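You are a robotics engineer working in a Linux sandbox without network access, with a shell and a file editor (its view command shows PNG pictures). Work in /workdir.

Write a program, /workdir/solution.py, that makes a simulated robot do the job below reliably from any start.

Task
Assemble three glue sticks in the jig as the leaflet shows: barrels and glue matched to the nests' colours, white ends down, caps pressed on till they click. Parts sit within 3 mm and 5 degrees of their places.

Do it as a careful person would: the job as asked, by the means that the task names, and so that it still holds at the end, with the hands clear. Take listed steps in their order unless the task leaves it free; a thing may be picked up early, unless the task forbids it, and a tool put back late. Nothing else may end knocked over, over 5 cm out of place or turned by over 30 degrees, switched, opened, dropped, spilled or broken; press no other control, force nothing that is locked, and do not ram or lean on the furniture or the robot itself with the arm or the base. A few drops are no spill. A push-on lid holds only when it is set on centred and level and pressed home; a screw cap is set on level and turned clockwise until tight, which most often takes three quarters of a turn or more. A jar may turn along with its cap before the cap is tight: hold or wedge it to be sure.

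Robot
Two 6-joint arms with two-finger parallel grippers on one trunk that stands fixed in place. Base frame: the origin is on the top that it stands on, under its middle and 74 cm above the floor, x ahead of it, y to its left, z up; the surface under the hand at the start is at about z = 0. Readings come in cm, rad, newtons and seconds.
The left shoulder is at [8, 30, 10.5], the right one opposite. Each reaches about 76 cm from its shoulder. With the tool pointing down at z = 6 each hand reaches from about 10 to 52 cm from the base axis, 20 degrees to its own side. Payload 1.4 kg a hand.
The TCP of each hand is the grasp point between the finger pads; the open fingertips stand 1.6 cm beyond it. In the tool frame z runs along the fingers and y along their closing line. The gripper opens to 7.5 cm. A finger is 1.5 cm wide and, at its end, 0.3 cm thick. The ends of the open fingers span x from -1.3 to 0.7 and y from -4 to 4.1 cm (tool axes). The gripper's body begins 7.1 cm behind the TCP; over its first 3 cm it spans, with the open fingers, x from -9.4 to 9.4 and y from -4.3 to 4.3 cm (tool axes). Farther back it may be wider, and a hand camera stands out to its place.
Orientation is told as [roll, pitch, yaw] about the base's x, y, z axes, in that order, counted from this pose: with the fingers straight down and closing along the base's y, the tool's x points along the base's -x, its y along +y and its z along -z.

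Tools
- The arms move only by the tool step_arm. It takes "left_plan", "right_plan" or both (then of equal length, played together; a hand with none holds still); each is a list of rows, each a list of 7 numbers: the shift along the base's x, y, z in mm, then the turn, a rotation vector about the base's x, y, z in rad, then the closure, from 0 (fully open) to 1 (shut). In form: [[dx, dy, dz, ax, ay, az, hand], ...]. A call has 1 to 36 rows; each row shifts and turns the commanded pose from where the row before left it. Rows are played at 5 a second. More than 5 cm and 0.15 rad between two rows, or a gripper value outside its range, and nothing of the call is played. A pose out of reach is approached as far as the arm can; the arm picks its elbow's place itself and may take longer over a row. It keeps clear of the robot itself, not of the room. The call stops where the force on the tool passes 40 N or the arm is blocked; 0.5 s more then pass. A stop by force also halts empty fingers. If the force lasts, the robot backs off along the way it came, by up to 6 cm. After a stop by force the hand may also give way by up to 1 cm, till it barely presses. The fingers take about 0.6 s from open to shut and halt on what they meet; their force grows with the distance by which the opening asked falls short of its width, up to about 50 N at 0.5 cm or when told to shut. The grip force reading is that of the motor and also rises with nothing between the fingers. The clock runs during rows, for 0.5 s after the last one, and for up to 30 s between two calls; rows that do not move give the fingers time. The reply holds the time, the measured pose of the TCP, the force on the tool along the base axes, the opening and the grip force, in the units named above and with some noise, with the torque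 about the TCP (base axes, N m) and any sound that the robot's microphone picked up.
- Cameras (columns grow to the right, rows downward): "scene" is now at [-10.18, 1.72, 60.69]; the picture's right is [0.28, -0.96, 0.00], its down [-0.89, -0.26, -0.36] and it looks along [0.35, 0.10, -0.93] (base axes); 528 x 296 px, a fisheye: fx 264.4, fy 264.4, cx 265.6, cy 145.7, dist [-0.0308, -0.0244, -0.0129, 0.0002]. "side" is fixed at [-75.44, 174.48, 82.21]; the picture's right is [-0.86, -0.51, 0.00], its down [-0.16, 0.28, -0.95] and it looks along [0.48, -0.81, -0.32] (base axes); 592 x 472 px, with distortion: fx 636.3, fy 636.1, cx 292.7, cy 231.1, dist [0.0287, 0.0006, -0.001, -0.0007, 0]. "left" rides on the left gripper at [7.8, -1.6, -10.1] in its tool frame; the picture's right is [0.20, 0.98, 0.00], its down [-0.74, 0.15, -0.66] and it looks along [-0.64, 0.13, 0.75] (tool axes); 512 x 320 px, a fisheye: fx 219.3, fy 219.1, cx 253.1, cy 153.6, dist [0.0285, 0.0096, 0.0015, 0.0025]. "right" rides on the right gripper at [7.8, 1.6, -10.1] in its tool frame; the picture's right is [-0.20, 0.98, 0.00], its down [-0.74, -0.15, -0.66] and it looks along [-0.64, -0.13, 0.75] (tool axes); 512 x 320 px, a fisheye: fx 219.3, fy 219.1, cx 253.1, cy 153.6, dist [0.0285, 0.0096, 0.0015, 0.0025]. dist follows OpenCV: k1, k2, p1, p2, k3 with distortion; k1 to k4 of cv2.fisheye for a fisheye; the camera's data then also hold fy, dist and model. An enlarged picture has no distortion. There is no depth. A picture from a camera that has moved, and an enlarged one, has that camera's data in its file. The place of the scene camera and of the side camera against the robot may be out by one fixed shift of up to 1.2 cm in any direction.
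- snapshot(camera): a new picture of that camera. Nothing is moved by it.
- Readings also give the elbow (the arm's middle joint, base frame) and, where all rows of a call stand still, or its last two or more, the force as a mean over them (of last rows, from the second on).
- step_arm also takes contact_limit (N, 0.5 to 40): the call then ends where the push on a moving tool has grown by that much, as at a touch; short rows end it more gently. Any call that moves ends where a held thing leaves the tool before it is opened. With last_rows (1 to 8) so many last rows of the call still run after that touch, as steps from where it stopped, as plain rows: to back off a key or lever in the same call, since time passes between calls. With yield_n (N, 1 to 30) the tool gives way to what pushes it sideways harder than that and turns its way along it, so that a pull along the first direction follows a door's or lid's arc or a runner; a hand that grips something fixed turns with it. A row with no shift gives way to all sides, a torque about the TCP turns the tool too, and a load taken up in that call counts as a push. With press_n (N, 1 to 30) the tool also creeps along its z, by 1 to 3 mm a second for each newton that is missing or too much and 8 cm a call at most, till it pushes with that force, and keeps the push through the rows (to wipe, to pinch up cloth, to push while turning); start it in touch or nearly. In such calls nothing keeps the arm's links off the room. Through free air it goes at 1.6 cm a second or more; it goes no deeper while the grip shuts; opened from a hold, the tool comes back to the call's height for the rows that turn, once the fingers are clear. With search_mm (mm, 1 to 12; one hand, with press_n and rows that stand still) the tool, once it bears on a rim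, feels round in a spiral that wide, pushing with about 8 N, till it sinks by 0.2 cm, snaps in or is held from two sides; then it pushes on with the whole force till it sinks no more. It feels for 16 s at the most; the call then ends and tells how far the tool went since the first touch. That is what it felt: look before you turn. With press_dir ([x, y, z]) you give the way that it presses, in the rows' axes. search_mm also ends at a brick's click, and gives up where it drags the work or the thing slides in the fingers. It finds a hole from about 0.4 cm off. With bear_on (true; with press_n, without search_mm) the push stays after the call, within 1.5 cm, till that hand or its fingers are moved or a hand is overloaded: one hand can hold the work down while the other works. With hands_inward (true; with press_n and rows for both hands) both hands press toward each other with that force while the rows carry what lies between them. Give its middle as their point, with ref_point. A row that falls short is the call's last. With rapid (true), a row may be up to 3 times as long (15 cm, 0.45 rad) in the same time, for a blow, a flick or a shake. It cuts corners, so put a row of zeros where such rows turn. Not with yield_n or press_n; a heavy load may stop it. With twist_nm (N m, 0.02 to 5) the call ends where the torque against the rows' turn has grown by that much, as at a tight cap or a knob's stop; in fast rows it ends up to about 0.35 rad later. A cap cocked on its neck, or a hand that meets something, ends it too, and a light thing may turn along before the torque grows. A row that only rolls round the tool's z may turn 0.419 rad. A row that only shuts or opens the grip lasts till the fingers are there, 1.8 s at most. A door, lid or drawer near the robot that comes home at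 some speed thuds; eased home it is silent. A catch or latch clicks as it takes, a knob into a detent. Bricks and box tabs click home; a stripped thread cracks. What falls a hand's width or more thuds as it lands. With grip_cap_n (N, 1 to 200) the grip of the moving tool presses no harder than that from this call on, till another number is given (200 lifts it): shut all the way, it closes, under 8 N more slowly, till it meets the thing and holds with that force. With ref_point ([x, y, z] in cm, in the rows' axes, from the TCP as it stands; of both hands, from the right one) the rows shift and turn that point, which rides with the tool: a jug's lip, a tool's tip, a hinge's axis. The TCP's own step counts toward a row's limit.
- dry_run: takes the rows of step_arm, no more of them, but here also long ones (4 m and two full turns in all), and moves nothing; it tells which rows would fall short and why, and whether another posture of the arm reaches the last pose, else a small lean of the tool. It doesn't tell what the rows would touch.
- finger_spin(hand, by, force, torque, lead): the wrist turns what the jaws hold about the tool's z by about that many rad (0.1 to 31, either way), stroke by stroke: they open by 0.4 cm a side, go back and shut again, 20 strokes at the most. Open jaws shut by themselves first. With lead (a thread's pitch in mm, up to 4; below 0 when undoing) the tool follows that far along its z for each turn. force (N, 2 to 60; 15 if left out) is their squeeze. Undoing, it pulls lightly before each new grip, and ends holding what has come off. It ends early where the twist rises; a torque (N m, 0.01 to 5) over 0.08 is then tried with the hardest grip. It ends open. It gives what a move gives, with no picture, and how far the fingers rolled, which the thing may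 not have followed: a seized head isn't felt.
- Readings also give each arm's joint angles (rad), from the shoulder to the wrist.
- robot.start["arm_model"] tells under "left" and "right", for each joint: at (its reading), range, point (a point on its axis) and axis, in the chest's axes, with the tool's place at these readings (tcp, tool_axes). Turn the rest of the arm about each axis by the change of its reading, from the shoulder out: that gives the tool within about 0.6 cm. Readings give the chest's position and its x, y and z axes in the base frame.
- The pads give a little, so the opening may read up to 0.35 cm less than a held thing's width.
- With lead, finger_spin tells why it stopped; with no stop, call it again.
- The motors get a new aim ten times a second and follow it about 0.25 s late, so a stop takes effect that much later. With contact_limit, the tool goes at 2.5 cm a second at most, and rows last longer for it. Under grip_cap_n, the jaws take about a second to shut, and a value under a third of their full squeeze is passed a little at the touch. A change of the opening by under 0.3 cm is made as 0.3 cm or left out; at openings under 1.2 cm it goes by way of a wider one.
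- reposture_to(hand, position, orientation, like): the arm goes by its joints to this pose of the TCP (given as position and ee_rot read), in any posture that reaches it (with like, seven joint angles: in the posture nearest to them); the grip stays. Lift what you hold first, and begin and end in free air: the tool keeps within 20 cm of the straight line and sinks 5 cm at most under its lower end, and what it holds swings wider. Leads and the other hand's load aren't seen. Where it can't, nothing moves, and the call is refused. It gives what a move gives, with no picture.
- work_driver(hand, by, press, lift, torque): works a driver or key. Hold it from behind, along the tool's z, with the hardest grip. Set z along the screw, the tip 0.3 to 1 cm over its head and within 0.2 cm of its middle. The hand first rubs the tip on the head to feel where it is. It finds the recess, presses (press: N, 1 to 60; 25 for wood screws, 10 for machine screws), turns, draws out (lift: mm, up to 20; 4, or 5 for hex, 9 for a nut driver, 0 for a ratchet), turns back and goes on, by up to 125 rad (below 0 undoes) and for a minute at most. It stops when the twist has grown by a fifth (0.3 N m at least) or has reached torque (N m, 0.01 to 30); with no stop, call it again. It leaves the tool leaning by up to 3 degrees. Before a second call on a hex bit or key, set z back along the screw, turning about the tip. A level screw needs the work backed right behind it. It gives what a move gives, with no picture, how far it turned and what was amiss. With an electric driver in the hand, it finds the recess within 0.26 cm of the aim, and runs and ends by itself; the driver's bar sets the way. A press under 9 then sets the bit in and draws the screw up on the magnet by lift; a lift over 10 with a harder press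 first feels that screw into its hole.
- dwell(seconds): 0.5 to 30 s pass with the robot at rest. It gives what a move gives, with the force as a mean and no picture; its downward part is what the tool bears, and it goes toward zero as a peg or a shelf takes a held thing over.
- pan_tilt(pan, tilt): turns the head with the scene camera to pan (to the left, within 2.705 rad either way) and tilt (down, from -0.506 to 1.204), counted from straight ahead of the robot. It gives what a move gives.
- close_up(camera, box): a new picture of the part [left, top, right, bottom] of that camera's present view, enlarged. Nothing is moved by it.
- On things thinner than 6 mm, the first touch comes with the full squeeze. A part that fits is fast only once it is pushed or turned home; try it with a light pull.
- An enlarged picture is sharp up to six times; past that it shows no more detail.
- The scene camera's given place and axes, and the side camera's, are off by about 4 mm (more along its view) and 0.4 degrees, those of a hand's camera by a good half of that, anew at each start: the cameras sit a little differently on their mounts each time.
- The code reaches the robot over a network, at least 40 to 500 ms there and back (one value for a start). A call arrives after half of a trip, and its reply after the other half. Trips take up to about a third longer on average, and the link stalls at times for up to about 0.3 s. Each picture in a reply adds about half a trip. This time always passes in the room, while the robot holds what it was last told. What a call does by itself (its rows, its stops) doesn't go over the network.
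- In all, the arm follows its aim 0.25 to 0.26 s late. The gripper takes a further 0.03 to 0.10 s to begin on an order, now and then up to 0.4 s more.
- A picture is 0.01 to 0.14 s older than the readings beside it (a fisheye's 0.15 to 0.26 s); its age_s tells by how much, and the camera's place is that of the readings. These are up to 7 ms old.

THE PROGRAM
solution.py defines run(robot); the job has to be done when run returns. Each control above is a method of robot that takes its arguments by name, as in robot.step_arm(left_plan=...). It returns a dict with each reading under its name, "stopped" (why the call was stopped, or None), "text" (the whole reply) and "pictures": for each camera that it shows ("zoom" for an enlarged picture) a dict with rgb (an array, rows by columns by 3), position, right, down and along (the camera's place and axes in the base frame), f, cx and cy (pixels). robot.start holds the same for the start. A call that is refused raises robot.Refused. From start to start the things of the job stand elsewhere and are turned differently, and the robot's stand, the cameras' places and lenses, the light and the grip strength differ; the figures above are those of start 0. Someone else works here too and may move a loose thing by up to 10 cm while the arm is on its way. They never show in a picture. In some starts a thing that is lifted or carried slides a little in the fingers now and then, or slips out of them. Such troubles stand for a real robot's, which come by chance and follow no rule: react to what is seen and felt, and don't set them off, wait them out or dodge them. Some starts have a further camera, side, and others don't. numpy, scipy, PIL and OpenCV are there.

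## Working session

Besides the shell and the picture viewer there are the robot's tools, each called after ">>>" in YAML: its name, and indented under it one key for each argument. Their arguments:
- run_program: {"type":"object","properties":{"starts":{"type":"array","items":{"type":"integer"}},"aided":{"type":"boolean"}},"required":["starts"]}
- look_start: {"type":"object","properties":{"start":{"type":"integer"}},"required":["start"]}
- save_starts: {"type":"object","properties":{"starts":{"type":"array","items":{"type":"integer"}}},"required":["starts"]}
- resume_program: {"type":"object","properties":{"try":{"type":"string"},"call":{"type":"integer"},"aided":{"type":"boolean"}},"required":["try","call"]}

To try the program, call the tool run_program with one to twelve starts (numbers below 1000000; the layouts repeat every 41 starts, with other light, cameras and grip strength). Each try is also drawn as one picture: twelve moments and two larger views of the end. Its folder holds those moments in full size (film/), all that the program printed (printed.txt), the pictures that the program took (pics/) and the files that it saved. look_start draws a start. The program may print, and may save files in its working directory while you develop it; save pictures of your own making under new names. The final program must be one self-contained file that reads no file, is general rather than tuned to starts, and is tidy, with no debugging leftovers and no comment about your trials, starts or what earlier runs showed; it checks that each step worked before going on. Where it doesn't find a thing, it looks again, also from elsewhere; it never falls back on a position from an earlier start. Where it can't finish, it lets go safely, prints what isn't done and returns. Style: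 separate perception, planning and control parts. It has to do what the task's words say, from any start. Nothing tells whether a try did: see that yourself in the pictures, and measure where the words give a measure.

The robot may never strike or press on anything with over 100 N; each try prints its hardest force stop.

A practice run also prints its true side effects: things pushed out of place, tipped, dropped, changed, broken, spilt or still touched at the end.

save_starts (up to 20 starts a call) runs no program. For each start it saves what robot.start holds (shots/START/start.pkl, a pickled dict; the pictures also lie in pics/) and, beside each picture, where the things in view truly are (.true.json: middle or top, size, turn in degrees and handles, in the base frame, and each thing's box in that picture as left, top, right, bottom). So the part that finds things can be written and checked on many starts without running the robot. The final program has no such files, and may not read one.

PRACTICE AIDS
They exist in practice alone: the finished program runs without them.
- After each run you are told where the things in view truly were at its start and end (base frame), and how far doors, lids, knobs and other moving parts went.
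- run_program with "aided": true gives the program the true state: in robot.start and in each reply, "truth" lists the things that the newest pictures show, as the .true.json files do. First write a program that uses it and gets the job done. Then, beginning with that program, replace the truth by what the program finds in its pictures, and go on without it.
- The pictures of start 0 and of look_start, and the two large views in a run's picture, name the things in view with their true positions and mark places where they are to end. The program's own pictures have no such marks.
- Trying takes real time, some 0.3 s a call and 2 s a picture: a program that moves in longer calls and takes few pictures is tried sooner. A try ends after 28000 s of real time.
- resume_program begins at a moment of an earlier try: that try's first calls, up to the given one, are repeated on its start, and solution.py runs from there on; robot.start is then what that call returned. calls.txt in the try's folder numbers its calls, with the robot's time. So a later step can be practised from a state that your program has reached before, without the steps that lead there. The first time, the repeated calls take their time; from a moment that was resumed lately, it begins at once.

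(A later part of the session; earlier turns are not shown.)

```bash
cd /workdir/dev; cat p4_ctrl.py
```

```text
# ======================================================================================
# Control
# ======================================================================================

class Setback(Exception):
    """A step did not work; the bench has to be looked at anew."""


class Camera:
    """Takes whole pictures and close-ups; `correct` turns a camera pose as read into the true one."""

    def __init__(self, robot, name, correct):
        self.robot, self.name, self.correct = robot, name, correct
        self.lens, self.gains = Lens(robot.start["pictures"][name]), np.ones(3)

    def whole(self):
        return self._view(self.robot.snapshot(camera=self.name)["pictures"][self.name])

    def close_up(self, pose, points, margin):
        """An enlarged view of some points and what lies within `margin` of them, for the camera at `pose`."""
        local = carry(inverse(pose), points)
        pixels = self.lens.project(np.vstack([local + margin * way for way in (EX, -EX, EY, -EY)]))
        pixels = np.clip(pixels, 0, self.lens.size - 1)
        side = np.clip(np.ptp(pixels, axis=0).max(), 86, self.lens.size.min() - 1)
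        corner = np.clip((pixels.min(0) + pixels.max(0) - side) / 2, 0, self.lens.size - 1 - side)
        box = [int(value) for value in (*corner, *(corner + side))]
        return self._view(self.robot.close_up(camera=self.name, box=box)["pictures"]["zoom"])

    def _view(self, picture):
        return View(picture, self.correct(camera_pose(picture)), self.gains)


class Head:
    """The scene camera; its error of place is found from the jig."""
    TILT = 0.95

    def __init__(self, robot):
        self.robot, self.pan, self.error = robot, None, np.eye(4)
        self.camera = Camera(robot, "scene", lambda as_read: self.error @ as_read)

    def face(self, pan):
        if pan != self.pan:
            self.robot.pan_tilt(pan=pan, tilt=self.TILT)
            self.pan = pan


class Arm:
    """Moves one arm in true poses, as its calibration gives them."""
    ROW_SHIFT, ROW_TURN, MAX_ROWS = 3.6, 0.13, 36
    TUCKED = (-0.3, 1.85, 1.2)    # shoulder, elbow and wrist
    REARED = (-0.62, 1.55, 0.4)
    AHEAD = (0.0, 1.3, 1.2)

    def __init__(self, robot, side):
        self.robot, self.side, self.reading, self.closure = robot, side, robot.start, 0.0
        self.chain, self.aim = Chain(robot.start, side), self.as_read
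        self.calibration = Calibration(self.chain)
        self.body = Body(self.calibration, inverse(self.as_read) @ camera_pose(robot.start["pictures"][side]))
        self.camera = Camera(robot, side, lambda as_read: self.calibration.camera(self.joints, as_read))

    def read(self, name):
        return np.array(self.reading[f"{self.side}_{name}"], float)

    def heard(self, *sounds):
        return any(sound in str(self.reading.get("heard")) for sound in sounds)

    @property
    def joints(self):
        return self.read("joint angles")[self.chain.used]

    @property
    def width(self):
        return float(self.read("grip_width"))

    @property
    def as_read(self):
        rotation = Rotation.from_euler("xyz", self.read("ee_rot")).as_matrix()
        return make_pose(self.read("position"), rotation @ np.diag([-1.0, 1.0, -1.0]))

    @property
    def pose(self):
        return self.calibration.correction(self.joints) @ self.as_read

    @property
    def camera_as_read(self):
        return self.as_read @ self.body.camera_in_tool

    def look(self, points, margin):
        return self.camera.close_up(self.camera.correct(self.camera_as_read), points, margin)

    def fingers(self):
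        return self.body.fingers(self.pose, self.width + 0.1)

    def solids(self):
        return [self.body.pedestal, self.body.mount, *self.body.solids(self.joints, self.width)]

    def posture(self, pitches):
        """Joints with the arm in the plane straight ahead of its base."""
        swung = signed_angle(self.chain.axes[0], self.chain.wrist - self.chain.points[0], EX)
        return np.array([self.chain.home[0] + swung, *pitches, np.pi / 2, 0.0])

    def play(self, twists, rest=0, **options):
        """Plays rows of shifts and turns, then `rest` still rows; tells whether nothing stopped them."""
        twists = np.vstack([np.reshape(twists, (-1, 6)), np.zeros((rest, 6))])
        for chunk in np.array_split(twists, -(-len(twists) // self.MAX_ROWS)):
            rows = np.c_[10 * chunk[:, :3], chunk[:, 3:], np.full(len(chunk), self.closure)]
            self.reading = self.robot.step_arm(**{f"{self.side}_plan": rows.tolist()}, **options)
            if self.reading["stopped"]:
                self.aim = self.as_read
                return False
            for twist in chunk:
                self.aim = motion(twist, origin(self.aim)) @ self.aim
        return True

    def glide(self, twist, stride=1.5, **options):
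        count = int(max(norm(twist[:3]) / stride, norm(twist[3:]) / 0.07)) + 1
        return self.play([twist / count] * count, **options)

    def follow(self, waypoints):
        """Moves through joint waypoints, easing in and out."""
        corners = np.vstack([self.joints, waypoints])
        dense = np.vstack([np.linspace(a, b, 60) for a, b in zip(corners, corners[1:])])
        poses = self.chain.tool(dense)
        steps = twist_between(poses[:-1], poses[1:])
        effort = np.max([norm(steps[:, :3]) / self.ROW_SHIFT, norm(steps[:, 3:]) / self.ROW_TURN,
                         np.abs(np.diff(dense, axis=0)).max(1) / self.ROW_TURN], 0)
        progress = np.r_[0, np.cumsum(effort)]
        pace = np.r_[0.3, 0.65, np.ones(max(int(progress[-1]) - 1, 1)), 0.65, 0.3]
        marks = np.r_[0, np.cumsum(pace)] * progress[-1] / pace.sum()
        poses = self.chain.tool(np.transpose([np.interp(marks, progress, column) for column in dense.T]))
        if not self.play(twist_between(poses[:-1], poses[1:])):
            raise Setback(f"the {self.side} arm was stopped on its way: {self.reading['stopped']}")

    def travel(self, goal, obstacles, load=()):
        """Moves to a posture on a way that keeps clear of the obstacles."""
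        for wanted in (2.5, 1.2):
            path = plan_path(self.body, self.joints, goal, obstacles, self.width, load, wanted)
            if path is not None:
                return self.follow(path)
        raise Setback(f"the {self.side} arm finds no free way")

    def miss(self, target):
        """The twist, in read poses, that is left to a true pose."""
        correction = self.calibration.correction(self.calibration.joints_for(target))
        return twist_between(self.as_read, inverse(correction) @ target)

    def move(self, target, stride=1.5, **options):
        """Moves in a straight line; tells whether nothing stopped it."""
        return self.glide(self.miss(target), stride, **options)

    @property
    def held_up(self):
        """How far the hand stays above its aim."""
        return self.as_read[2, 3] - self.aim[2, 3]

    def lean(self, joints, point, forces):
        """Aims past a posture so that the hand exerts these forces, one a row, at a point."""
        aims = self.chain.tool(np.array([joints + self.calibration.lead_for(joints, point, force) for force in forces]))
        return self.glide(twist_between(self.aim, aims[0])) and (
            len(aims) == 1 or self.play(twist_between(aims[:-1], aims[1:])))

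    def relax(self):
        """Brings the aim back to where the hand is, so that it stops pushing."""
        for _ in range(3):
            lag = twist_between(self.aim, self.as_read)
            if norm(lag[:3]) > 0.35 or norm(lag[3:]) > 0.02:
                self.glide(lag, 1.0)

    def settle(self, target, point, tolerance, tries=8):
        """Works against the joints' friction until a point of the hand's frame is where the target has it."""
        for _ in range(tries):
            off = (carry(target, [point]) - carry(self.pose, [point]))[0]
            askew = norm(self.miss(target)[3:]) > 0.02
            if norm(off * [1, 1, 0.3]) < tolerance and not askew:
                return
            if not self.move(target if askew else make_pose(off) @ self.pose):
                raise Setback(f"the {self.side} hand was stopped: {self.reading['stopped']}")

    def open(self, width):
        self.closure = 1 - width / FULL_OPENING
        self.play([], rest=2)

    def shut(self, force):
        self.closure = 1.0
        self.play([], rest=5, grip_cap_n=force)
```

```bash
cd /workdir/dev; cat p5_task.py
```

```text
# ======================================================================================
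# The job
# ======================================================================================

VIEWPOINTS = ((0.0, Arm.REARED), (-0.8, Arm.AHEAD), (0.8, Arm.AHEAD))    # pan of the head, posture of the arms


class Lookout:
    """Keeps the knowledge of the bench up to date with the head camera."""

    def __init__(self, head, arms):
        self.head, self.arms, self.bench, self.staging = head, arms, None, []

    def robot_solids(self):
        return [Bench.POLE_FOOT, *itertools.chain(*(arm.solids() for arm in self.arms.values()))]

    def find_jig(self):
        """Finds the jig, reads its labels, and corrects the camera's place and colours by it."""
        camera, blinds = self.head.camera, self.robot_solids()
        view = camera.whole()
        rough, _ = find_fixture(view, JigModel(), grid((16, 44, 0.9), (-40, 40, 0.9), (-0.4, 0.45, 0.1)), blinds)
        view = camera.close_up(view.pose, carry(rough, JigModel.plate_points()), 4)
        guess = Guess(rough, 0.7 * np.eye(3), [0.004 * EX, 0.004 * EY, 0.04 * UP])
        seen = locate(view, JigModel(), guess, blinds)
        if seen.sure:
            jig = level_frame(origin(seen.pose), seen.pose[:3, 0])
            self.bench, camera.gains = Bench(jig, read_labels(view, seen.pose)), white_gains(view, seen.pose)
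            self.head.error = make_pose(origin(jig) - origin(seen.pose))
        return seen.sure

    def survey(self):
        """Finds the leaflet, the parts that are still loose, and free places for setting a part down."""
        bench, survey = self.bench, Survey(self.head.camera, self.bench, self.robot_solids())
        blinds = survey.robot_solids + bench.nest_solids
        if bench.leaflet is None or likeness(survey.whole, LeafletModel(), bench.leaflet, blinds) < 0.6:
            places = grid((26, 58, 1.2), (-46, 46, 1.5), (-0.6, 0.65, 0.075))
            leaflet, score = find_fixture(survey.whole, LeafletModel(), places, blinds)
            bench.leaflet = leaflet if score > 0.5 else bench.leaflet
        survey.update()
        if self.head.pan == 0:
            self.staging = bench.free_spots(survey.whole, survey.blinds())

    def seen_in_seat(self, kind, colour):
        camera = self.head.camera
        view = camera.close_up(camera.whole().pose, [self.bench.nests[colour] + 7 * UP], 7)
        return self.bench.seen_in_seat(view, kind, colour, self.robot_solids())


class Hand:
    """What one arm does with a part."""

    def __init__(self, arm, other, bench):
        self.arm, self.other, self.bench = arm, other, bench
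        self.part = self.in_tool = None
        self.shift = np.zeros(3)    # from where a stick is to where this hand's camera last had it

    def obstacles(self, *without):
        return self.bench.obstacles(*without) + self.other.solids()

    def travel(self, joints):
        self.arm.travel(joints, self.obstacles(), load_balls(self.part.shape, self.in_tool) if self.part else ())

    def park(self, pitches):
        if np.abs(self.arm.posture(pitches) - self.arm.joints).max() > 0.1:
            self.travel(self.arm.posture(pitches))

    def calibrate(self):
        """Learns the arm's errors from a few views of the jig."""
        arm, jig, good = self.arm, self.bench.jig, 0
        for joints in plan_views(arm.body, jig, self.obstacles(), 6):
            self.travel(joints)
            doubt = 0.3 if good else 1.0
            view = arm.look(carry(jig, JigModel.plate_points()), 2 + 3 * doubt)
            guess = Guess(jig, 0.9 * doubt * np.eye(3), 0.045 * doubt * np.eye(3), view.eye)
            seen = locate(view, self.bench.jig_model, guess, arm.fingers() + [part.solid for part in self.bench.loose])
            if seen.sure and seen.support > 0.7:
                arm.calibration.add(arm.joints, arm.camera_as_read, jig @ inverse(seen.pose) @ view.pose, seen.covariance)
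                arm.camera.gains = arm.camera.gains if good else white_gains(view, seen.pose)
                good += 1
            if good == 3:
                break
        if not good:
            raise Setback(f"the {arm.side} hand's camera does not find the jig")

    def sight(self, part, across):
        """Corrects the part's pose from close by; a part that is not there is struck off."""
        view = self.arm.look(carry(part.pose, [(0, 0, 0), (0, 0, part.shape.length)]), part.shape.radius + 2.5 * across)
        guess = part.guess(across, 0.3, 0.015, 0.1 * across)
        seen = locate(view, part.model, guess, self.arm.fingers() + self.bench.solids(part))
        if not seen.sure or norm(part.moved_to(seen.pose).centre - part.centre) > 2:
            self.bench.remove(part)
            raise Setback(f"the {part} is not where it was")
        part.pose = seen.pose

    def take(self, part, transfer):
        """Goes to the part, finds it from close by, grips it and lifts it."""
        arm, handling = self.arm, HANDLING[part.kind]
        arm.open(handling.opening)
        self.travel(arm.calibration.joints_for(transfer.above))
        above, grasp = inverse(part.pose) @ transfer.above, inverse(part.pose) @ transfer.grasp
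        self.sight(part, 0.7)
        arm.settle(part.pose @ above, np.zeros(3), 0.2, tries=3)
        self.sight(part, 0.3)
        self.bench.remove(part)
        if not arm.move(raised(part.pose @ grasp, 1.2), contact_limit=12):
            arm.move(part.pose @ above)
            raise Setback(f"the hand met something above the {part}")
        arm.settle(part.pose @ grasp, np.zeros(3), 0.12, tries=4)
        arm.shut(handling.force)
        if self.fits(part):
            self.part, self.in_tool = part, inverse(grasp)
        else:
            arm.open(handling.opening)
        arm.move(part.pose @ above)
        if not self.part:
            raise Setback(f"the fingers missed the {part}")
        self.measure_grip()

    def fits(self, part):
        return abs(self.arm.width + 0.15 - 2 * part.shape.radius) < 0.35

    def check_grip(self):
        if not self.fits(self.part):
            part, self.part = self.part, None
            raise Setback(f"the {part} has slipped out of the fingers")

    def held(self):
        return self.part.moved_to(self.arm.pose @ self.in_tool)

    def measure_grip(self, view=None):
        """Finds how the part sits in the fingers, where it may have slid or turned."""
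        self.check_grip()
        hand, expected = self.arm.pose, self.held().pose
        x, y, z = hand[:3, :3].T
        for doubt in (1.2, 4.0):
            view = view or self.arm.look([origin(hand), origin(expected)], 3 + doubt)
            turns = [0.05 * doubt * y, 0.012 * np.cross(y, axis_of(expected))]
            guess = Guess(expected, [0.3 * doubt * x, 0.15 * y, 0.3 * doubt * z], turns, origin(hand))
            seen, view = locate(view, self.part.model, guess, self.arm.fingers()), None
            if seen.sure:
                self.in_tool = inverse(hand) @ seen.pose
                return
        raise Setback(f"the {self.part} is not seen in the fingers")

    def carry_to(self, pose, in_jig, *without):
        """Carries the part to above a pose, turned about its axis as suits the arm."""
        poses = spins_of(pose) @ inverse(self.in_tool)
        cost, above = stance_options(self.arm.body, poses, self.obstacles(*without), HANDLING[self.part.kind], in_jig)
        if not np.isfinite(cost.min()):
            raise Setback(f"the {self.part} cannot be brought there with this grip")
        self.travel(self.arm.calibration.joints_for(above[cost.argmin()]))
        self.check_grip()

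    def hand_pose_for(self, foot, axis=UP):
        """The hand pose, near the present one, that gives the held part this lower end and axis."""
        now = self.held().pose
        return make_pose(foot, swing(axis_of(now), axis) @ now[:3, :3]) @ inverse(self.in_tool)

    def find_mouth(self, view, colour, doubt):
        """Corrects `shift` by the nest or barrel that takes the held part; tells whether it was seen."""
        bench, kind = self.bench, self.part.kind
        blinds, pivot = self.arm.fingers() + [self.held().solid], self.mouth(colour)
        if kind == "barrel":
            pose, model, tilt = bench.jig, bench.jig_model, 0.005
            blinds += [part.solid for part in [*bench.placed.values(), *bench.loose]]
        else:
            pose, tilt = bench.placed["barrel", colour].pose, 0.01
            model = RoundModel("barrel" if kind == "core" else "filled barrel", colour)
            blinds += bench.solids(*bench.stick(colour))
        guess = Guess(make_pose(self.shift) @ pose, doubt * np.eye(3), tilt * np.eye(3), pivot)
        seen = locate(view, model, guess, blinds)
        if seen.sure:
            self.shift = self.shift + carry(seen.pose @ inverse(guess.pose), [pivot])[0] - pivot
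        return seen.sure

    def mouth(self, colour):
        """The middle of the rim that the held part goes into or over."""
        return self.bench.nests[colour] + HANDLING[self.part.kind].mouth * UP + self.shift

    def line_up(self, colour):
        """Brings the part's lower end over the mouth by eye, step by step."""
        arm, gaps, found = self.arm, HANDLING[self.part.kind].gaps, False
        for gap in (*gaps, gaps[-1], gaps[-1]):
            ends = carry(self.held().pose, [(0, 0, 0), (0, 0, self.part.shape.length)])
            view = arm.look([self.mouth(colour) - 2.5 * UP, *ends], 2.6)
            self.measure_grip(view)
            found |= self.find_mouth(view, colour, 0.1 if found else 0.3)
            off = origin(self.held().pose) - self.mouth(colour)
            if found and norm(off[:2]) < 0.07 and off[2] < gaps[-1] + 0.3:
                return
            height = gap if found else gaps[0]
            arm.settle(self.hand_pose_for(self.mouth(colour) + height * UP), origin(self.in_tool), 0.04)
        if not found:
            raise Setback(f"the place for the {self.part} is not seen")

    def lower(self, foot, axis=UP):
        """Lowers the part until its end is at a point or it bears on something; tells how far it is short."""
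        for step in range(12):
            height = (origin(self.held().pose) - foot)[2]
            if height < 0.15 or self.arm.held_up > 0.8:
                break
            self.arm.move(self.hand_pose_for(foot + max(height - (0.45 if step < 3 else 0.8), 0) * UP, axis), 0.5)
        self.arm.relax()
        self.check_grip()
        return (origin(self.held().pose) - foot)[2]

    def rock(self):
        """Leans lightly on the part and rocks it, to ease it past an edge."""
        forces = 1.2 * heading(np.arange(13) * np.pi / 3) - 3.5 * UP
        self.arm.lean(self.arm.joints, origin(self.held().pose), forces)
        self.arm.relax()

    def insert(self, colour):
        """Lowers the lined-up part; tells whether it is well in."""
        depth = HANDLING[self.part.kind].depth
        foot = self.mouth(colour) - depth * UP
        short = self.lower(foot)
        if short > depth - 0.9:
            self.rock()
            short = self.lower(foot)
        return short < depth - 0.9 and norm((origin(self.held().pose) - foot)[:2]) < 0.7

    def press(self):
        """Presses the cap straight down, harder and harder; tells whether it snapped on."""
        arm, joints, point = self.arm, self.arm.joints, self.held().centre
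        for force in range(7, 50, 3):
            free = arm.lean(joints, point, [-force * UP])
            snapped = arm.heard("snap", "click")
            if snapped or not free:
                break
        arm.relax()
        return snapped

    def put_in(self, colour):
        """Puts the part in or on its stick and withdraws; tells whether all felt and sounded right."""
        arm, kind, handling = self.arm, self.part.kind, HANDLING[self.part.kind]
        self.shift = np.zeros(3)
        under = self.bench.stick(colour) if kind == "cap" else ()
        self.carry_to(make_pose(self.mouth(colour) - handling.depth * UP), True, *under)
        for _ in range(4):
            self.line_up(colour)
            if self.insert(colour):
                done = kind != "cap" or self.press() or self.press()
                self.let_go(handling.rise)
                return done
            arm.move(raised(arm.pose, 2.5))
        raise Setback(f"the {self.part} does not go in")

    def seen_in_seat(self, kind, colour):
        part = self.bench.seated(kind, colour)
        view = self.arm.look([part.centre, origin(part.pose) + part.shape.length * UP], 3.5)
        return self.bench.seen_in_seat(view, kind, colour, self.arm.fingers(), self.shift)

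    def set_down(self, pose):
        """Puts the part down in a pose on the bench or in its holder."""
        self.carry_to(pose, False)
        self.measure_grip()
        foot, axis = origin(pose), axis_of(pose)
        self.arm.settle(self.hand_pose_for(foot + 0.9 * UP, axis), np.zeros(3), 0.15, tries=4)
        self.lower(foot - 1.2 * UP, axis)
        self.bench.loose.append(self.part.moved_to(pose))
        self.let_go(4)

    def put_away(self, spots):
        """Frees the hand: the part goes back where it came from, or to a free place."""
        for pose in [self.part.pose, *staging_poses(self.part, spots, [self.arm.chain.points[0]])]:
            with contextlib.suppress(Setback):
                return self.part and self.set_down(pose)
        self.lower(origin(self.held().pose) * [1, 1, 0], axis_of(self.held().pose))
        self.let_go(4)

    def let_go(self, rise):
        self.arm.open(HANDLING[self.part.kind].opening)
        self.part = None
        self.arm.move(raised(self.arm.pose, rise))


class Job:
    """The order of the work and the answers to setbacks."""
    ATTEMPTS = 7    # for one part

    def __init__(self, robot):
        self.robot, self.head = robot, Head(robot)
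        self.arms = {side: Arm(robot, side) for side in ("left", "right")}
        self.lookout, self.hands = Lookout(self.head, self.arms), {}
        self.random = np.random.default_rng(0)

    @property
    def bench(self):
        return self.lookout.bench

    def prepare(self):
        """Finds the jig and the parts, and calibrates the arms."""
        for arm in self.arms.values():
            arm.follow([arm.posture(Arm.TUCKED), arm.posture(Arm.REARED)])
        for pan in (0.0, 0.3, -0.3):
            self.head.face(pan)
            if self.lookout.find_jig():
                break
        else:
            raise Setback("the jig is not found")
        left, right = self.arms.values()
        self.hands = {"left": Hand(left, right, self.bench), "right": Hand(right, left, self.bench)}
        self.look_around()
        for hand in self.hands.values():
            hand.calibrate()
            self.stand_back()

    def stand_back(self, viewpoint=VIEWPOINTS[0]):
        self.head.face(viewpoint[0])
        for hand in self.hands.values():
            hand.park(viewpoint[1])

    def look_around(self):
        """Surveys the bench, from more than one viewpoint if a part is missing."""
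        for viewpoint in VIEWPOINTS:
            self.stand_back(viewpoint)
            self.lookout.survey()
            if not self.bench.missing():
                break
        self.stand_back()

    def choose_transfer(self, kind, colour, variety):
        """The part to take, how, and where to set it down if it needs a new grip on the way."""
        bench, handling = self.bench, HANDLING[kind]
        parts = bench.loose_for(kind, colour)
        if not parts:
            raise Setback(f"no {kind} is found for the {colour} stick")
        bodies = {side: arm.body for side, arm in self.arms.items()}
        under = bench.stick(colour) if kind == "cap" else ()
        inside = parts[0].moved_to(make_pose(bench.nests[colour] + (handling.mouth - handling.depth) * UP))
        target = GripTable(bodies, inside, {side: hand.obstacles(*under) for side, hand in self.hands.items()}, True)
        target.cost += variety * self.random.random(target.cost.shape)
        around = [{side: hand.obstacles(part) for side, hand in self.hands.items()} for part in parts]
        sources = [GripTable(bodies, part, obstacles) for part, obstacles in zip(parts, around)]
        part, source, obstacles = min(zip(parts, sources, around), key=lambda option: option[1].transfer_to(target).cost)
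        transfer, stage = source.transfer_to(target), None
        if transfer.cost > 4.5:
            cost, first, pose = plan_relay(bodies, part, source, target, self.lookout.staging, obstacles)
            if cost + 1.5 < transfer.cost:
                transfer, stage = first, pose
        if not np.isfinite(transfer.cost):
            raise Setback(f"no hand can bring the {part} to the jig")
        return part, transfer, stage

    def advance(self, kind, colour, variety):
        """One attempt to bring a part home, or to a place from which it can be."""
        part, transfer, stage = self.choose_transfer(kind, colour, variety)
        hand = self.hands[transfer.side]
        hand.take(part, transfer)
        if stage is not None:
            return hand.set_down(stage)
        felt_right = hand.put_in(colour)
        seen = hand.seen_in_seat(kind, colour)
        self.stand_back()
        self.lookout.seen_in_seat(kind, colour)
        self.record(kind, colour, seen or self.lookout.seen_in_seat(kind, colour), felt_right)

    def record(self, kind, colour, seen, felt_right):
        """Notes a part that was seen in its stick as done, or as to be put in again."""
        home = self.bench.seated(kind, colour)
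        if felt_right and (seen is None or norm(seen.centre - home.centre) < 0.5):
            self.bench.placed[kind, colour] = home
        elif seen:
            self.bench.loose.append(seen)

    def recover(self):
        """After a setback: no hand keeps pushing or holding anything."""
        for hand in self.hands.values():
            with contextlib.suppress(Setback, self.robot.Refused):
                hand.arm.relax()
                if hand.part:
                    hand.put_away(self.lookout.staging)

    def assemble(self, kind):
        """Brings the parts of a kind home, in all sticks that are ready for them."""
        bench = self.bench
        ready = [colour for colour in bench.nests if len(bench.stick(colour)) == KINDS.index(kind)]
        attempts = dict.fromkeys(sorted(ready, key=lambda colour: bench.nests[colour][1]), 0)
        while due := [colour for colour, count in attempts.items()
                      if count < self.ATTEMPTS and (kind, colour) not in bench.placed]:
            colour = due[0]
            try:
                self.look_around()
                colour = min(due, key=lambda colour: (not bench.loose_for(kind, colour), attempts[colour] // 3))
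                self.advance(kind, colour, 0.5 * max(attempts[colour] - 1, 0))
            except (Setback, self.robot.Refused) as setback:
                print(f"Setback: {setback}")
                self.recover()
            attempts[colour] += 1

    def finish(self):
        """Clears the hands and tells what is not done."""
        self.recover()
        with contextlib.suppress(Setback, self.robot.Refused):
            self.stand_back()
        placed = self.bench.placed if self.bench else {}
        undone = [f"the {kind} of the {colour} stick" for colour in HUES for kind in KINDS if (kind, colour) not in placed]
        print(f"Not done: {', '.join(undone)}." if undone else "All three glue sticks are assembled.")


def run(robot):
    job = Job(robot)
    try:
        job.prepare()
        for kind in KINDS:
            job.assemble(kind)
    except (Setback, robot.Refused) as setback:
        print(f"Cannot go on: {setback}")
    job.finish()
```

```bash
cd /workdir/dev; cat p9_dev.py; cat t_dark.py; cat t_survey.py; cat show.py; cat calls.py; cat sub.py
```

```text
# ---------------- development wrapper (not part of the final program) ----------------
import pickle as _pk, builtins as _bi, traceback as _tb, sys as _sys
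np.set_printoptions(precision=2,suppress=True,linewidth=220)
_out=open('out.txt','w');_LOG=dict(calls=[],fits=[]);_STATE=dict(n=0,t=0.0,truth=None,pic=None)
def dbg(*a): _bi.print(f"[{_STATE['n']:4d} {_STATE['t']:5.0f}]",*a,file=_out,flush=True)
def print(*a): dbg('PRINT',*a);_bi.print(f"[{_STATE['n']}]",*a)
_STD=('clock','left_','right_','chest','head pan')
class _Rec:
    def __init__(s,robot): s._r=robot;s.start=robot.start;s.Refused=robot.Refused
    def __getattr__(s,name):
        f=getattr(s._r,name)
        def call(**kw):
            r=f(**kw);_STATE['n']+=1;_STATE['t']=r.get('clock',_STATE['t'])
            if r.get('truth'): _STATE['truth']=r['truth']
            pics={k:{a:b for a,b in v.items() if a!='rgb'} for k,v in r.get('pictures',{}).items()}
            if pics: _STATE['k']=_STATE.get('k',-1)+1;_STATE['pic']=(_STATE['n'],_STATE['k'],list(pics.values())[0])
            _LOG['calls'].append((_STATE['n'],name,kw,{k:v for k,v in r.items() if k not in('pictures','arm_model')},pics))
            ex=[l for l in r['text'].split('\n') if not l.startswith(_STD) and 'joints allow' not in l and l.strip()]
            if ex and not pics: dbg('   >>',name,' | '.join(ex)[:400])
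            return r
        return call
_View_init=View.__init__
def _vi(s,picture,pose,gains): _View_init(s,picture,pose,gains);s.pic=_STATE['pic'];s.gains=gains;s.truth=_STATE['truth']
View.__init__=_vi
_RM_init=RoundModel.__init__
def _ri(s,kind,colour): _RM_init(s,kind,colour);s.key=(kind,colour)
RoundModel.__init__=_ri
def _true_part(truth,kind,colour,near):
    c=[t for t in truth or [] if t['name'].endswith(kind.split()[-1]) and (colour is None or t['name'].startswith(colour))]
    return min(c,key=lambda t:norm(np.array(t['centre'])-near)) if c else None
_locate=locate
def locate(view,model,guess,blinds=(),effort=5):
    S=_locate(view,model,guess,blinds,effort);key=getattr(model,'key',None) or ('jig',model.colours);who=_sys._getframe(1).f_code.co_name
    _LOG['fits'].append(dict(who=who,pic=view.pic,pose=view.pose,gains=view.gains,key=key,guess=(guess.pose,guess.pivot,guess.spread),
        blinds=[(b.normals.astype('f4'),b.offsets.astype('f4')) for b in blinds_near(view,model,guess,blinds)],result=vars(S),truth=view.truth,t=_STATE['t']))
    tw=twist_between(guess.pose,S.pose);extra=''
    if key[0]=='jig' and who=='find_jig': _STATE['J']=S.pose
    if key[0]!='jig':
        c=origin(S.pose)+model.shape.length/2*axis_of(S.pose);t=_true_part(view.truth,*key,c)
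        extra=f' centre {c} tilt {np.degrees(angle_between(axis_of(S.pose),UP)):.1f}'
        if t: extra+=f" true {t['centre']} {t['tilt']}"
    if who!='find' or S.merit>0.95: dbg(f"  {'ok ' if S.sure else 'NO '}{who} {key[0]} {key[1] if key[0]!='jig' else ''} like {S.likeness:.2f} sup {S.support:.2f} n {S.count} d {tw[:3]} {np.degrees(norm(tw[3:])):.1f}deg{extra}")
    return S
def _trace(cls,name,show=lambda s,a,r:''):
    f=getattr(cls,name)
    def g(s,*a,**k):
        try: r=f(s,*a,**k)
        except Setback as e: dbg(f'{name} raised',e);raise
        dbg(name,show(s,a,r));return r
    setattr(cls,name,g)
_trace(Lookout,'find_jig',lambda s,a,r:(r,s.bench and origin(s.bench.jig),s.bench and round(s.bench.jig[1,0],4),s.bench and s.bench.jig_model.colours,s.head.camera.gains,origin(s.head.error)))
_trace(Lookout,'survey',lambda s,a,r:(f'leaflet {None if s.bench.leaflet is None else np.r_[origin(s.bench.leaflet)[:2],np.degrees(s.bench.leaflet[1,0])]} spots {len(s.staging)} '+'; '.join(f'{p} {p.centre.round(1)}' for p in s.bench.loose)))
_trace(Hand,'calibrate',lambda s,a,r:(np.degrees(s.arm.calibration.values[:6]),s.arm.camera.gains))
_trace(Hand,'take',lambda s,a,r:f'{s.arm.side} {a[0]} cost {a[1].cost:.1f} w {s.arm.width} gamma {np.degrees(angle_between(-axis_of(s.in_tool),UP)):.0f} in_tool {origin(s.in_tool)}')
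_trace(Hand,'line_up',lambda s,a,r:f'off {origin(s.held().pose)-s.mouth(a[0])} tilt {np.degrees(angle_between(axis_of(s.held().pose),UP)):.1f} shift {s.shift} in_tool {origin(s.in_tool)}')
_trace(Hand,'lower',lambda s,a,r:f'short {r:.2f} off {origin(s.held().pose)-a[0]} F {s.arm.read("force")}')
_trace(Hand,'rock',lambda s,a,r:f'foot {origin(s.held().pose)}')
_trace(Hand,'press',lambda s,a,r:f'{r} foot {origin(s.held().pose)-s.shift} Fmax {max(c[3][s.arm.side+"_force"][2] for c in _LOG["calls"][-18:] if c[1]=="step_arm")} F {s.arm.read("force")}')
_trace(Hand,'set_down',lambda s,a,r:f'{origin(a[0])} {axis_of(a[0])}')
_trace(Job,'record',lambda s,a,r:f'{a[0]} {a[1]} seen {a[2] and a[2].centre-s.bench.seated(a[0],a[1]).centre} felt {a[3]}')
_trace(Job,'choose_transfer',lambda s,a,r:f'{r[0]} {r[0].centre} {r[1].side} cost {r[1].cost:.1f} stage {None if r[2] is None else (origin(r[2]),axis_of(r[2]))}')
_settle=Arm.settle
def _st(s,target,point,*a,**k):
    n=_STATE['n'];_settle(s,target,point,*a,**k);dbg('    settle',_STATE['n']-n,'calls, off mm',10*(carry(s.pose,[point])-carry(target,[point]))[0],f'{np.degrees(norm(s.miss(target)[3:])):.1f}deg')
Arm.settle=_st
_run=run
def run(robot):
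    _LOG['start']={k:v for k,v in robot.start.items() if k!='pictures'};_LOG['start']['pictures']={k:{a:(b if a!='rgb' else np.zeros(np.shape(b)[:2]+(0,))) for a,b in v.items()} for k,v in robot.start['pictures'].items()}
    try: _run(_Rec(robot))
    except Exception:
        dbg(_tb.format_exc());_bi.print(_tb.format_exc()[-900:])
    finally: _pk.dump(_LOG,open('log.pkl','wb'))
exec(open('/workdir/dev/show.py').read().split("if __name__")[0])
for g in sys.argv[1:]:
  for run in sorted(glob.glob('/workdir/runs/'+g+'*')):
    L=pickle.load(open(run+'/log.pkl','rb'));seen={}
    for f in L['fits']:
        if f['key'][0]!='cap': continue
        S=Sighting(**f['result'])
        if f['who']=='find' and (S.merit<1.1 or abs(S.pose[2,2])<0.9): continue
        seen[f['who']]=seen.get(f['who'],0)+1
        if seen[f['who']]%{'find':9,'sight':3,'measure_grip':7,'seen_in_seat':3,'is_home':3}[f['who']]!=1: continue
        v,m,gg,bl=rebuild(run,f);pts,t,w=m.probes(S.pose,v.eye);ok=(w>0)&v.shows(pts,bl)
        c=v.colour_at(v.project(pts[ok])[None])[0]*f['gains']/255
        b=v.image*np.float32(f['gains'])/255;val=b.max(-1);bench=v.tones[TONE['bench']]>0.5
        q=lambda x:np.quantile(x,[0.15,0.5,0.85])
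        print(run[-7:],f['who'][:5],'lvl %.2f(%.2f) p90 %.2f'%(np.median(val[bench]) if bench.any() else 0,bench.mean(),np.quantile(val,0.9)),'G',q(c[:,1]),'R/G',q(c[:,0]/c[:,1]),'B/G',q(c[:,2]/c[:,1]),'like %.2f'%likeness(v,m,S.pose,bl))
exec(open('/workdir/dev/ds.py').read())
exec(load_parts('p4_ctrl'))
class R: pass
def robot_blinds(D):
    r=R();r.start=dict(D['start'],pictures=D['cams']);out=[Bench.POLE_FOOT]
    for s in('left','right'):
        a=Arm(r,s);a.reading=D['read'][s];out+=a.solids()
    return out
class Cam:
    def __init__(s,V,raw): s.V=V;s.raw=raw;s.n=0
    def whole(s): return s.V[0]
    def close_up(s,pose,pts,m):
        s.n+=1;p=np.array(pts[0]);z=[v for v in s.V[1:] if v.lens.covers(v.project(p),90)]
        if z: return min(z,key=lambda v:norm(v.project(p)-264))
        # upsample the raw picture into a pinhole view
        v=s.V[0];f=1100.;loc=carry(inverse(v.pose),[p])[0];c=264-f*loc[:2]/loc[2];g=np.stack(np.meshgrid(np.arange(528),np.arange(528)),-1)
        px=v.lens.project(np.concatenate([(g-c)/f,np.ones((528,528,1))],-1));im=cv2.remap(np.asarray(s.raw['rgb']),px.astype('f4'),None,cv2.INTER_CUBIC)
        return View(dict(rgb=im,f=f,cx=c[0],cy=c[1]),v.pose,s.gains)
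_loc=locate;LOG=[]
def locate(v,m,g,b=()):
    S=_loc(v,m,g,b);LOG.append((m,S));return S
for i in map(int,sys.argv[1:]):
    D=ds(i);P=prep(i);parts=true_parts(D['truth']);yj=[p for p in parts if str(p)=='blue barrel'][0].centre[1]-29
    off=origin(P['jig'])-[28,yj,0];bench=Bench(P['jig'],P['colours']);LOG.clear()
    V=[View(p,P['err']@camera_pose(p),P['gains']) for p in D['pics']];bl=robot_blinds(D);cam=Cam(V,D['pics'][0]);cam.gains=P['gains']
    lf,sc=find_fixture(V[0],LeafletModel(),grid((26, 58, 1.2), (-46, 46, 1.5), (-0.6, 0.65, 0.075)),bl+bench.nest_solids);bench.leaflet=lf
    t=time.time();sv=Survey(cam,bench,bl);sv.update();row=[]
    for p in bench.loose:
        d=min(norm(q.centre+off-p.centre) for q in parts if str(p)==str(q));S=[S for m,S in LOG if S.pose is p.pose][0]
        nearby = make_pose(grid((-0.3, 0.4, 0.3), (-0.3, 0.4, 0.3), (0, 1))) @ p.pose
        row.append(f'{str(p)[0]}{p.kind[:2]}{"U" if p.upright else "L"} d{d:.1f} m{S.merit:.2f} r{likeness(V[0],p.model,nearby,sv.blinds(p)).max():.2f}')
    wrong=[]
    for m,S in LOG:
        c=origin(S.pose)+m.shape.length/2*axis_of(S.pose);up=abs(axis_of(S.pose)[2])>.9
        if S.sure and not any(q.shape is m.shape and norm(q.centre+off-c)<1.2 and q.upright==up for q in parts): wrong.append(f'{m.shape.length}{"U" if up else "L"}:{S.merit:.2f}')
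    print(i,f'leaflet {sc:.2f} {time.time()-t:.0f}s zooms {cam.n} fits {len(LOG)} missing',bench.missing(),'wrong',*wrong);print('    ',' | '.join(row),flush=True)
# python3 dev/show.py RUNGLOB [filter-expr] [size] [cols] [refit]
exec(open('/workdir/dev/devlib.py').read());exec(load_parts('p1_base','p2_see','p2b_survey','p3_plan'))
np.set_printoptions(precision=2,suppress=True,linewidth=200)
_S=Sighting
def Sighting(*a,**k):
    if k: k.setdefault('surprise',0)
    return _S(*a,**k)
def load_run(g):
    run=sorted(glob.glob('/workdir/runs/'+g+'*'))[-1];return run,pickle.load(open(run+'/log.pkl','rb'))
def pic_files(run):
    num=lambda p:int(os.path.basename(p).split('_')[0])
    return sorted([p for p in glob.glob(run+'/pics/*.png') if num(p)>0],key=num)
def rebuild(run,f):
    n,k,meta=f['pic'];pic=dict(meta,rgb=cv2.imread(pic_files(run)[k])[:,:,::-1].copy())
    v=View(pic,f['pose'],f['gains']);m=JigModel(f['key'][1]) if f['key'][0]=='jig' else RoundModel(*f['key'])
    g=Guess(f['guess'][0],[],[],f['guess'][1]);g.spread=f['guess'][2];bl=[]
    for nn,oo in f['blinds']:
        b=Solid.__new__(Solid);b.normals,b.offsets=nn,oo;bl.append(b)
    return v,m,g,bl
if __name__=='__main__':
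    run,L=load_run(sys.argv[1]);flt=sys.argv[2] if len(sys.argv)>2 else 'True';size=int(sys.argv[3]) if len(sys.argv)>3 else 320;cols=int(sys.argv[4]) if len(sys.argv)>4 else 1600//size
    ims=[]
    for f in L['fits']:
        S=Sighting(**f['result']);n=f['pic'][0];who=f['who'];kind,colour=f['key'];sure=S.sure
        if not eval(flt): continue
        v,m,g,bl=rebuild(run,f)
        if len(sys.argv)>5: S=locate(v,m,g,bl)
        ims.append(overlay(v,[(m,S.pose,(0,0,255) if S.sure else (255,0,255))],bl,size,f"{n} {who} {kind}\nl{S.likeness:.2f} s{S.support:.2f} n{S.count}"))
    print(len(ims));sheet(ims[:30],min(cols,len(ims)))
exec(open('/workdir/dev/show.py').read().split("if __name__")[0])
run,L=load_run(sys.argv[1]);a,b=int(sys.argv[2]),int(sys.argv[3])
for n,name,kw,r,pics in L['calls']:
    if a<=n<=b and name=='step_arm':
        s='left' if 'left_plan' in kw else 'right';rows=np.array(kw[s+'_plan'])
        ex=[l for l in r['text'].split('\n') if not l.startswith(('clock','left_','right_','chest','head pan')) and 'joints allow' not in l and l.strip()]
        print(n,s[0],len(rows),rows[:,:3].sum(0).round(1),(rows[:,3:6].sum(0)*57.3).round(1),'pos',np.array(r[s+'_position']),'rot',(np.array(r[s+'_ee_rot'])*57.3).round(1),'F',np.array(r[s+'_force']),'w',r[s+'_grip_width'],' '.join(ex)[:60])
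    elif a<=n<=b: print(n,name)
def sub(f,a,b,n=1):
    f='/workdir/dev/'+f+'.py';s=open(f).read();assert s.count(a)>=1,('missing',f,a);assert n==0 or s.count(a)==n,('count',s.count(a),f,a);open(f,'w').write(s.replace(a,b))
def between(f,a,b,new):
    f='/workdir/dev/'+f+'.py';s=open(f).read();i=s.index(a);j=s.index(b,i+1) if b else len(s);open(f,'w').write(s[:i]+new+s[j:])
```

```bash
cd /workdir; python3 dev/t_dark.py 013 014 2>&1 | cut -c1-170; cat dev/ds.py | head -60; cat dev/devlib.py
```

```text
_start0 find lvl 0.61(0.74) p90 0.69 G [0.12 0.17 0.21] R/G [0.69 1.02 1.16] B/G [1.23 1.49 1.74] like 0.83
_start0 sight lvl 0.67(0.41) p90 0.69 G [0.1  0.15 0.25] R/G [0.51 0.82 1.11] B/G [1.17 1.66 2.  ] like 0.76
_start0 measu lvl 0.70(0.33) p90 0.83 G [0.13 0.22 0.31] R/G [0.9  1.01 1.06] B/G [1.06 1.11 1.32] like 0.84
_start0 is_ho lvl 0.65(0.62) p90 0.75 G [0.2  0.24 0.26] R/G [0.92 1.1  1.14] B/G [0.99 1.16 1.2 ] like 0.80
_start0 sight lvl 0.73(0.16) p90 0.87 G [0.11 0.17 0.29] R/G [0.65 0.87 1.1 ] B/G [1.15 1.59 1.8 ] like 0.89
_start0 measu lvl 0.74(0.22) p90 0.91 G [0.14 0.17 0.28] R/G [0.92 0.97 1.07] B/G [0.99 1.04 1.13] like 1.00
start17 find lvl 0.58(0.72) p90 0.64 G [0.07 0.13 0.18] R/G [0.61 0.87 1.13] B/G [1.24 1.67 1.86] like 0.82
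start17 find lvl 0.58(0.72) p90 0.64 G [0.11 0.15 0.19] R/G [0.54 0.97 1.15] B/G [1.26 1.56 1.8 ] like 0.77
start17 sight lvl 0.62(0.40) p90 0.66 G [0.1  0.17 0.21] R/G [0.65 0.86 1.14] B/G [1.22 1.7  1.8 ] like 0.70
start17 measu lvl 0.62(0.39) p90 0.72 G [0.18 0.21 0.28] R/G [0.91 1.04 1.14] B/G [1.02 1.17 1.33] like 0.86
start17 is_ho lvl 0.60(0.71) p90 0.64 G [0.18 0.22 0.23] R/G [0.86 1.02 1.12] B/G [1.02 1.14 1.2 ] like 0.75
start17 sight lvl 0.60(0.11) p90 0.67 G [0.09 0.15 0.2 ] R/G [0.69 0.86 1.14] B/G [1.19 1.67 1.82] like 0.74
start17 measu lvl 0.68(0.24) p90 0.83 G [0.12 0.15 0.26] R/G [0.91 0.98 1.04] B/G [0.97 1.05 1.16] like 0.99
start17 measu lvl 0.63(0.24) p90 0.76 G [0.1  0.13 0.21] R/G [0.89 0.95 1.06] B/G [0.97 1.03 1.13] like 0.99
_start1 find lvl 0.63(0.72) p90 0.68 G [0.11 0.15 0.21] R/G [0.77 1.13 1.17] B/G [1.2  1.39 1.68] like 0.92
_start1 sight lvl 0.53(0.22) p90 0.66 G [0.17 0.22 0.27] R/G [0.86 1.07 1.16] B/G [1.17 1.49 1.64] like 0.61
_start1 measu lvl 0.59(0.32) p90 0.76 G [0.26 0.3  0.32] R/G [1.04 1.15 1.23] B/G [1.18 1.23 1.31] like 0.30
_start1 seen_ lvl 0.73(0.35) p90 0.92 G [0.2  0.24 0.3 ] R/G [0.81 1.09 1.16] B/G [0.88 1.15 1.2 ] like 0.75
_start1 sight lvl 0.33(0.35) p90 0.65 G [0.15 0.2  0.23] R/G [0.88 1.1  1.17] B/G [1.18 1.48 1.62] like 0.24
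_start1 sight lvl 0.33(0.33) p90 0.70 G [0.14 0.2  0.23] R/G [0.93 1.11 1.17] B/G [1.18 1.46 1.61] like 0.25
_start1 find lvl 0.61(0.54) p90 0.83 G [0.11 0.15 0.21] R/G [0.77 1.12 1.18] B/G [1.19 1.41 1.7 ] like 0.92
_start1 sight lvl 0.33(0.33) p90 0.70 G [0.15 0.2  0.23] R/G [0.91 1.11 1.17] B/G [1.18 1.46 1.62] like 0.25
_start1 sight lvl 0.33(0.39) p90 0.64 G [0.14 0.18 0.23] R/G [0.9  1.11 1.16] B/G [1.16 1.46 1.62] like 0.32
_start1 sight lvl 0.58(0.33) p90 0.81 G [0.2  0.23 0.25] R/G [0.83 1.05 1.15] B/G [1.15 1.5  1.66] like 0.83
_start1 measu lvl 0.74(0.28) p90 0.87 G [0.15 0.18 0.29] R/G [1.02 1.05 1.15] B/G [1.02 1.09 1.18] like 0.95
_start1 seen_ lvl 0.67(0.50) p90 0.84 G [0.19 0.23 0.4 ] R/G [1.05 1.15 1.18] B/G [1.07 1.15 1.22] like 0.69
_start2 find lvl 0.58(0.81) p90 0.62 G [0.06 0.09 0.17] R/G [0.61 0.97 1.15] B/G [1.18 1.7  1.84] like 0.92
_start2 sight lvl 0.54(0.26) p90 0.57 G [0.08 0.11 0.21] R/G [0.52 0.81 1.1 ] B/G [1.1  1.65 1.84] like 0.73
_start2 measu lvl 0.62(0.23) p90 0.65 G [0.11 0.19 0.21] R/G [0.9  1.05 1.11] B/G [1.06 1.14 1.26] like 0.88
_start2 seen_ lvl 0.65(0.12) p90 0.90 G [0.2  0.26 0.35] R/G [0.94 1.04 1.13] B/G [0.95 1.02 1.15] like 0.75
_start2 sight lvl 0.51(0.18) p90 0.60 G [0.1  0.13 0.23] R/G [0.64 0.88 1.11] B/G [1.11 1.57 1.83] like 0.70
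_start2 measu lvl 0.58(0.08) p90 0.78 G [0.13 0.21 0.36] R/G [0.97 1.03 1.06] B/G [0.95 0.99 1.17] like 0.66
_start2 seen_ lvl 0.62(0.26) p90 0.81 G [0.16 0.23 0.25] R/G [0.93 1.1  1.16] B/G [1.06 1.17 1.2 ] like 0.76
exec(open('/workdir/dev/devlib.py').read());exec(load_parts('p1_base','p2_see','p2b_survey','p3_plan'))
np.set_printoptions(precision=2,suppress=True,linewidth=200)
DS=[0,1,2,3,4,5,12,19,29,33,34,39]
def ds(i): return pickle.load(open(f'/workdir/runs/012_start{i}/scene.pkl','rb'))
def true_parts(T):
    out=[]
    for t in T:
        n=t['name'].split();kind=n[-1]
        if kind not in SHAPES: continue
        c=np.array(t['centre']);L=SHAPES[kind].length
        ax=UP if t['tilt']<20 else EX
        out.append(Part(kind,None if kind=='cap' else n[0],axial_pose(c-L/2*ax,ax)))
    return out
def prep(i):
    f=f'/tmp/prep{i}.pkl'
    if os.path.exists(f): return pickle.load(open(f,'rb'))
    D=ds(i);v=View(D['pics'][0],camera_pose(D['pics'][0]),np.ones(3))
    rough,_=find_fixture(v,JigModel(),grid((16, 44, 0.9), (-40, 40, 0.9), (-0.4, 0.45, 0.1)),[])
    v=View(D['pics'][1],camera_pose(D['pics'][1]),np.ones(3))
    S=locate(v,JigModel(),Guess(rough, 0.7 * np.eye(3), [0.004 * EX, 0.004 * EY, 0.04 * UP]),[])
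    jig = level_poses(np.array([*origin(S.pose)[:2], np.arctan2(S.pose[1, 0], S.pose[0, 0])]))
    r=dict(jig=jig,err=make_pose(origin(jig)-origin(S.pose)),gains=white_gains(v,S.pose),colours=read_labels(v,S.pose),S=vars(S))
    pickle.dump(r,open(f,'wb'));return r
import pickle,json,glob,time,sys,os
def load_parts(*names):
    return ''.join(open(f'/workdir/dev/{f}.py').read() for f in names)
def overlay(view,items,blinds=(),size=None,text=''):
    im=np.ascontiguousarray(np.clip(view.image,0,255).astype(np.uint8)[:,:,::-1])
    for model,pose,col in items:
        e=model.edges(pose,view.eye);vis=e.facing&view.shows(e.points,blinds)
        for p in view.project(e.points)[vis]: cv2.circle(im,(int(p[0]*16),int(p[1]*16)),16,col,-1,cv2.LINE_AA,4)
    if size:
        s=size/max(im.shape[:2]);im=cv2.resize(im,None,fx=s,fy=s,interpolation=cv2.INTER_AREA)
        out=np.zeros((size,size,3),np.uint8);out[:im.shape[0],:im.shape[1]]=im[:size,:size];im=out
    for k,t in enumerate(text.split('\n')): cv2.putText(im,t,(3,13+14*k),0,0.45,(0,0,255),1,cv2.LINE_AA)
    return im
def sheet(ims,n,path='/workdir/view/m.png'):
    ims=list(ims)
    while len(ims)%n: ims.append(ims[0]*0)
    cv2.imwrite(path,np.vstack([np.hstack(ims[i:i+n]) for i in range(0,len(ims),n)]))
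def truth(i):
    T={}
    for f in glob.glob(f'/workdir/shots/{i%41}/pics/*.true.json'):
        for t in json.load(open(f))['things']: T[(t['name'],tuple(t['centre']))]=t
    return list(T.values())
```

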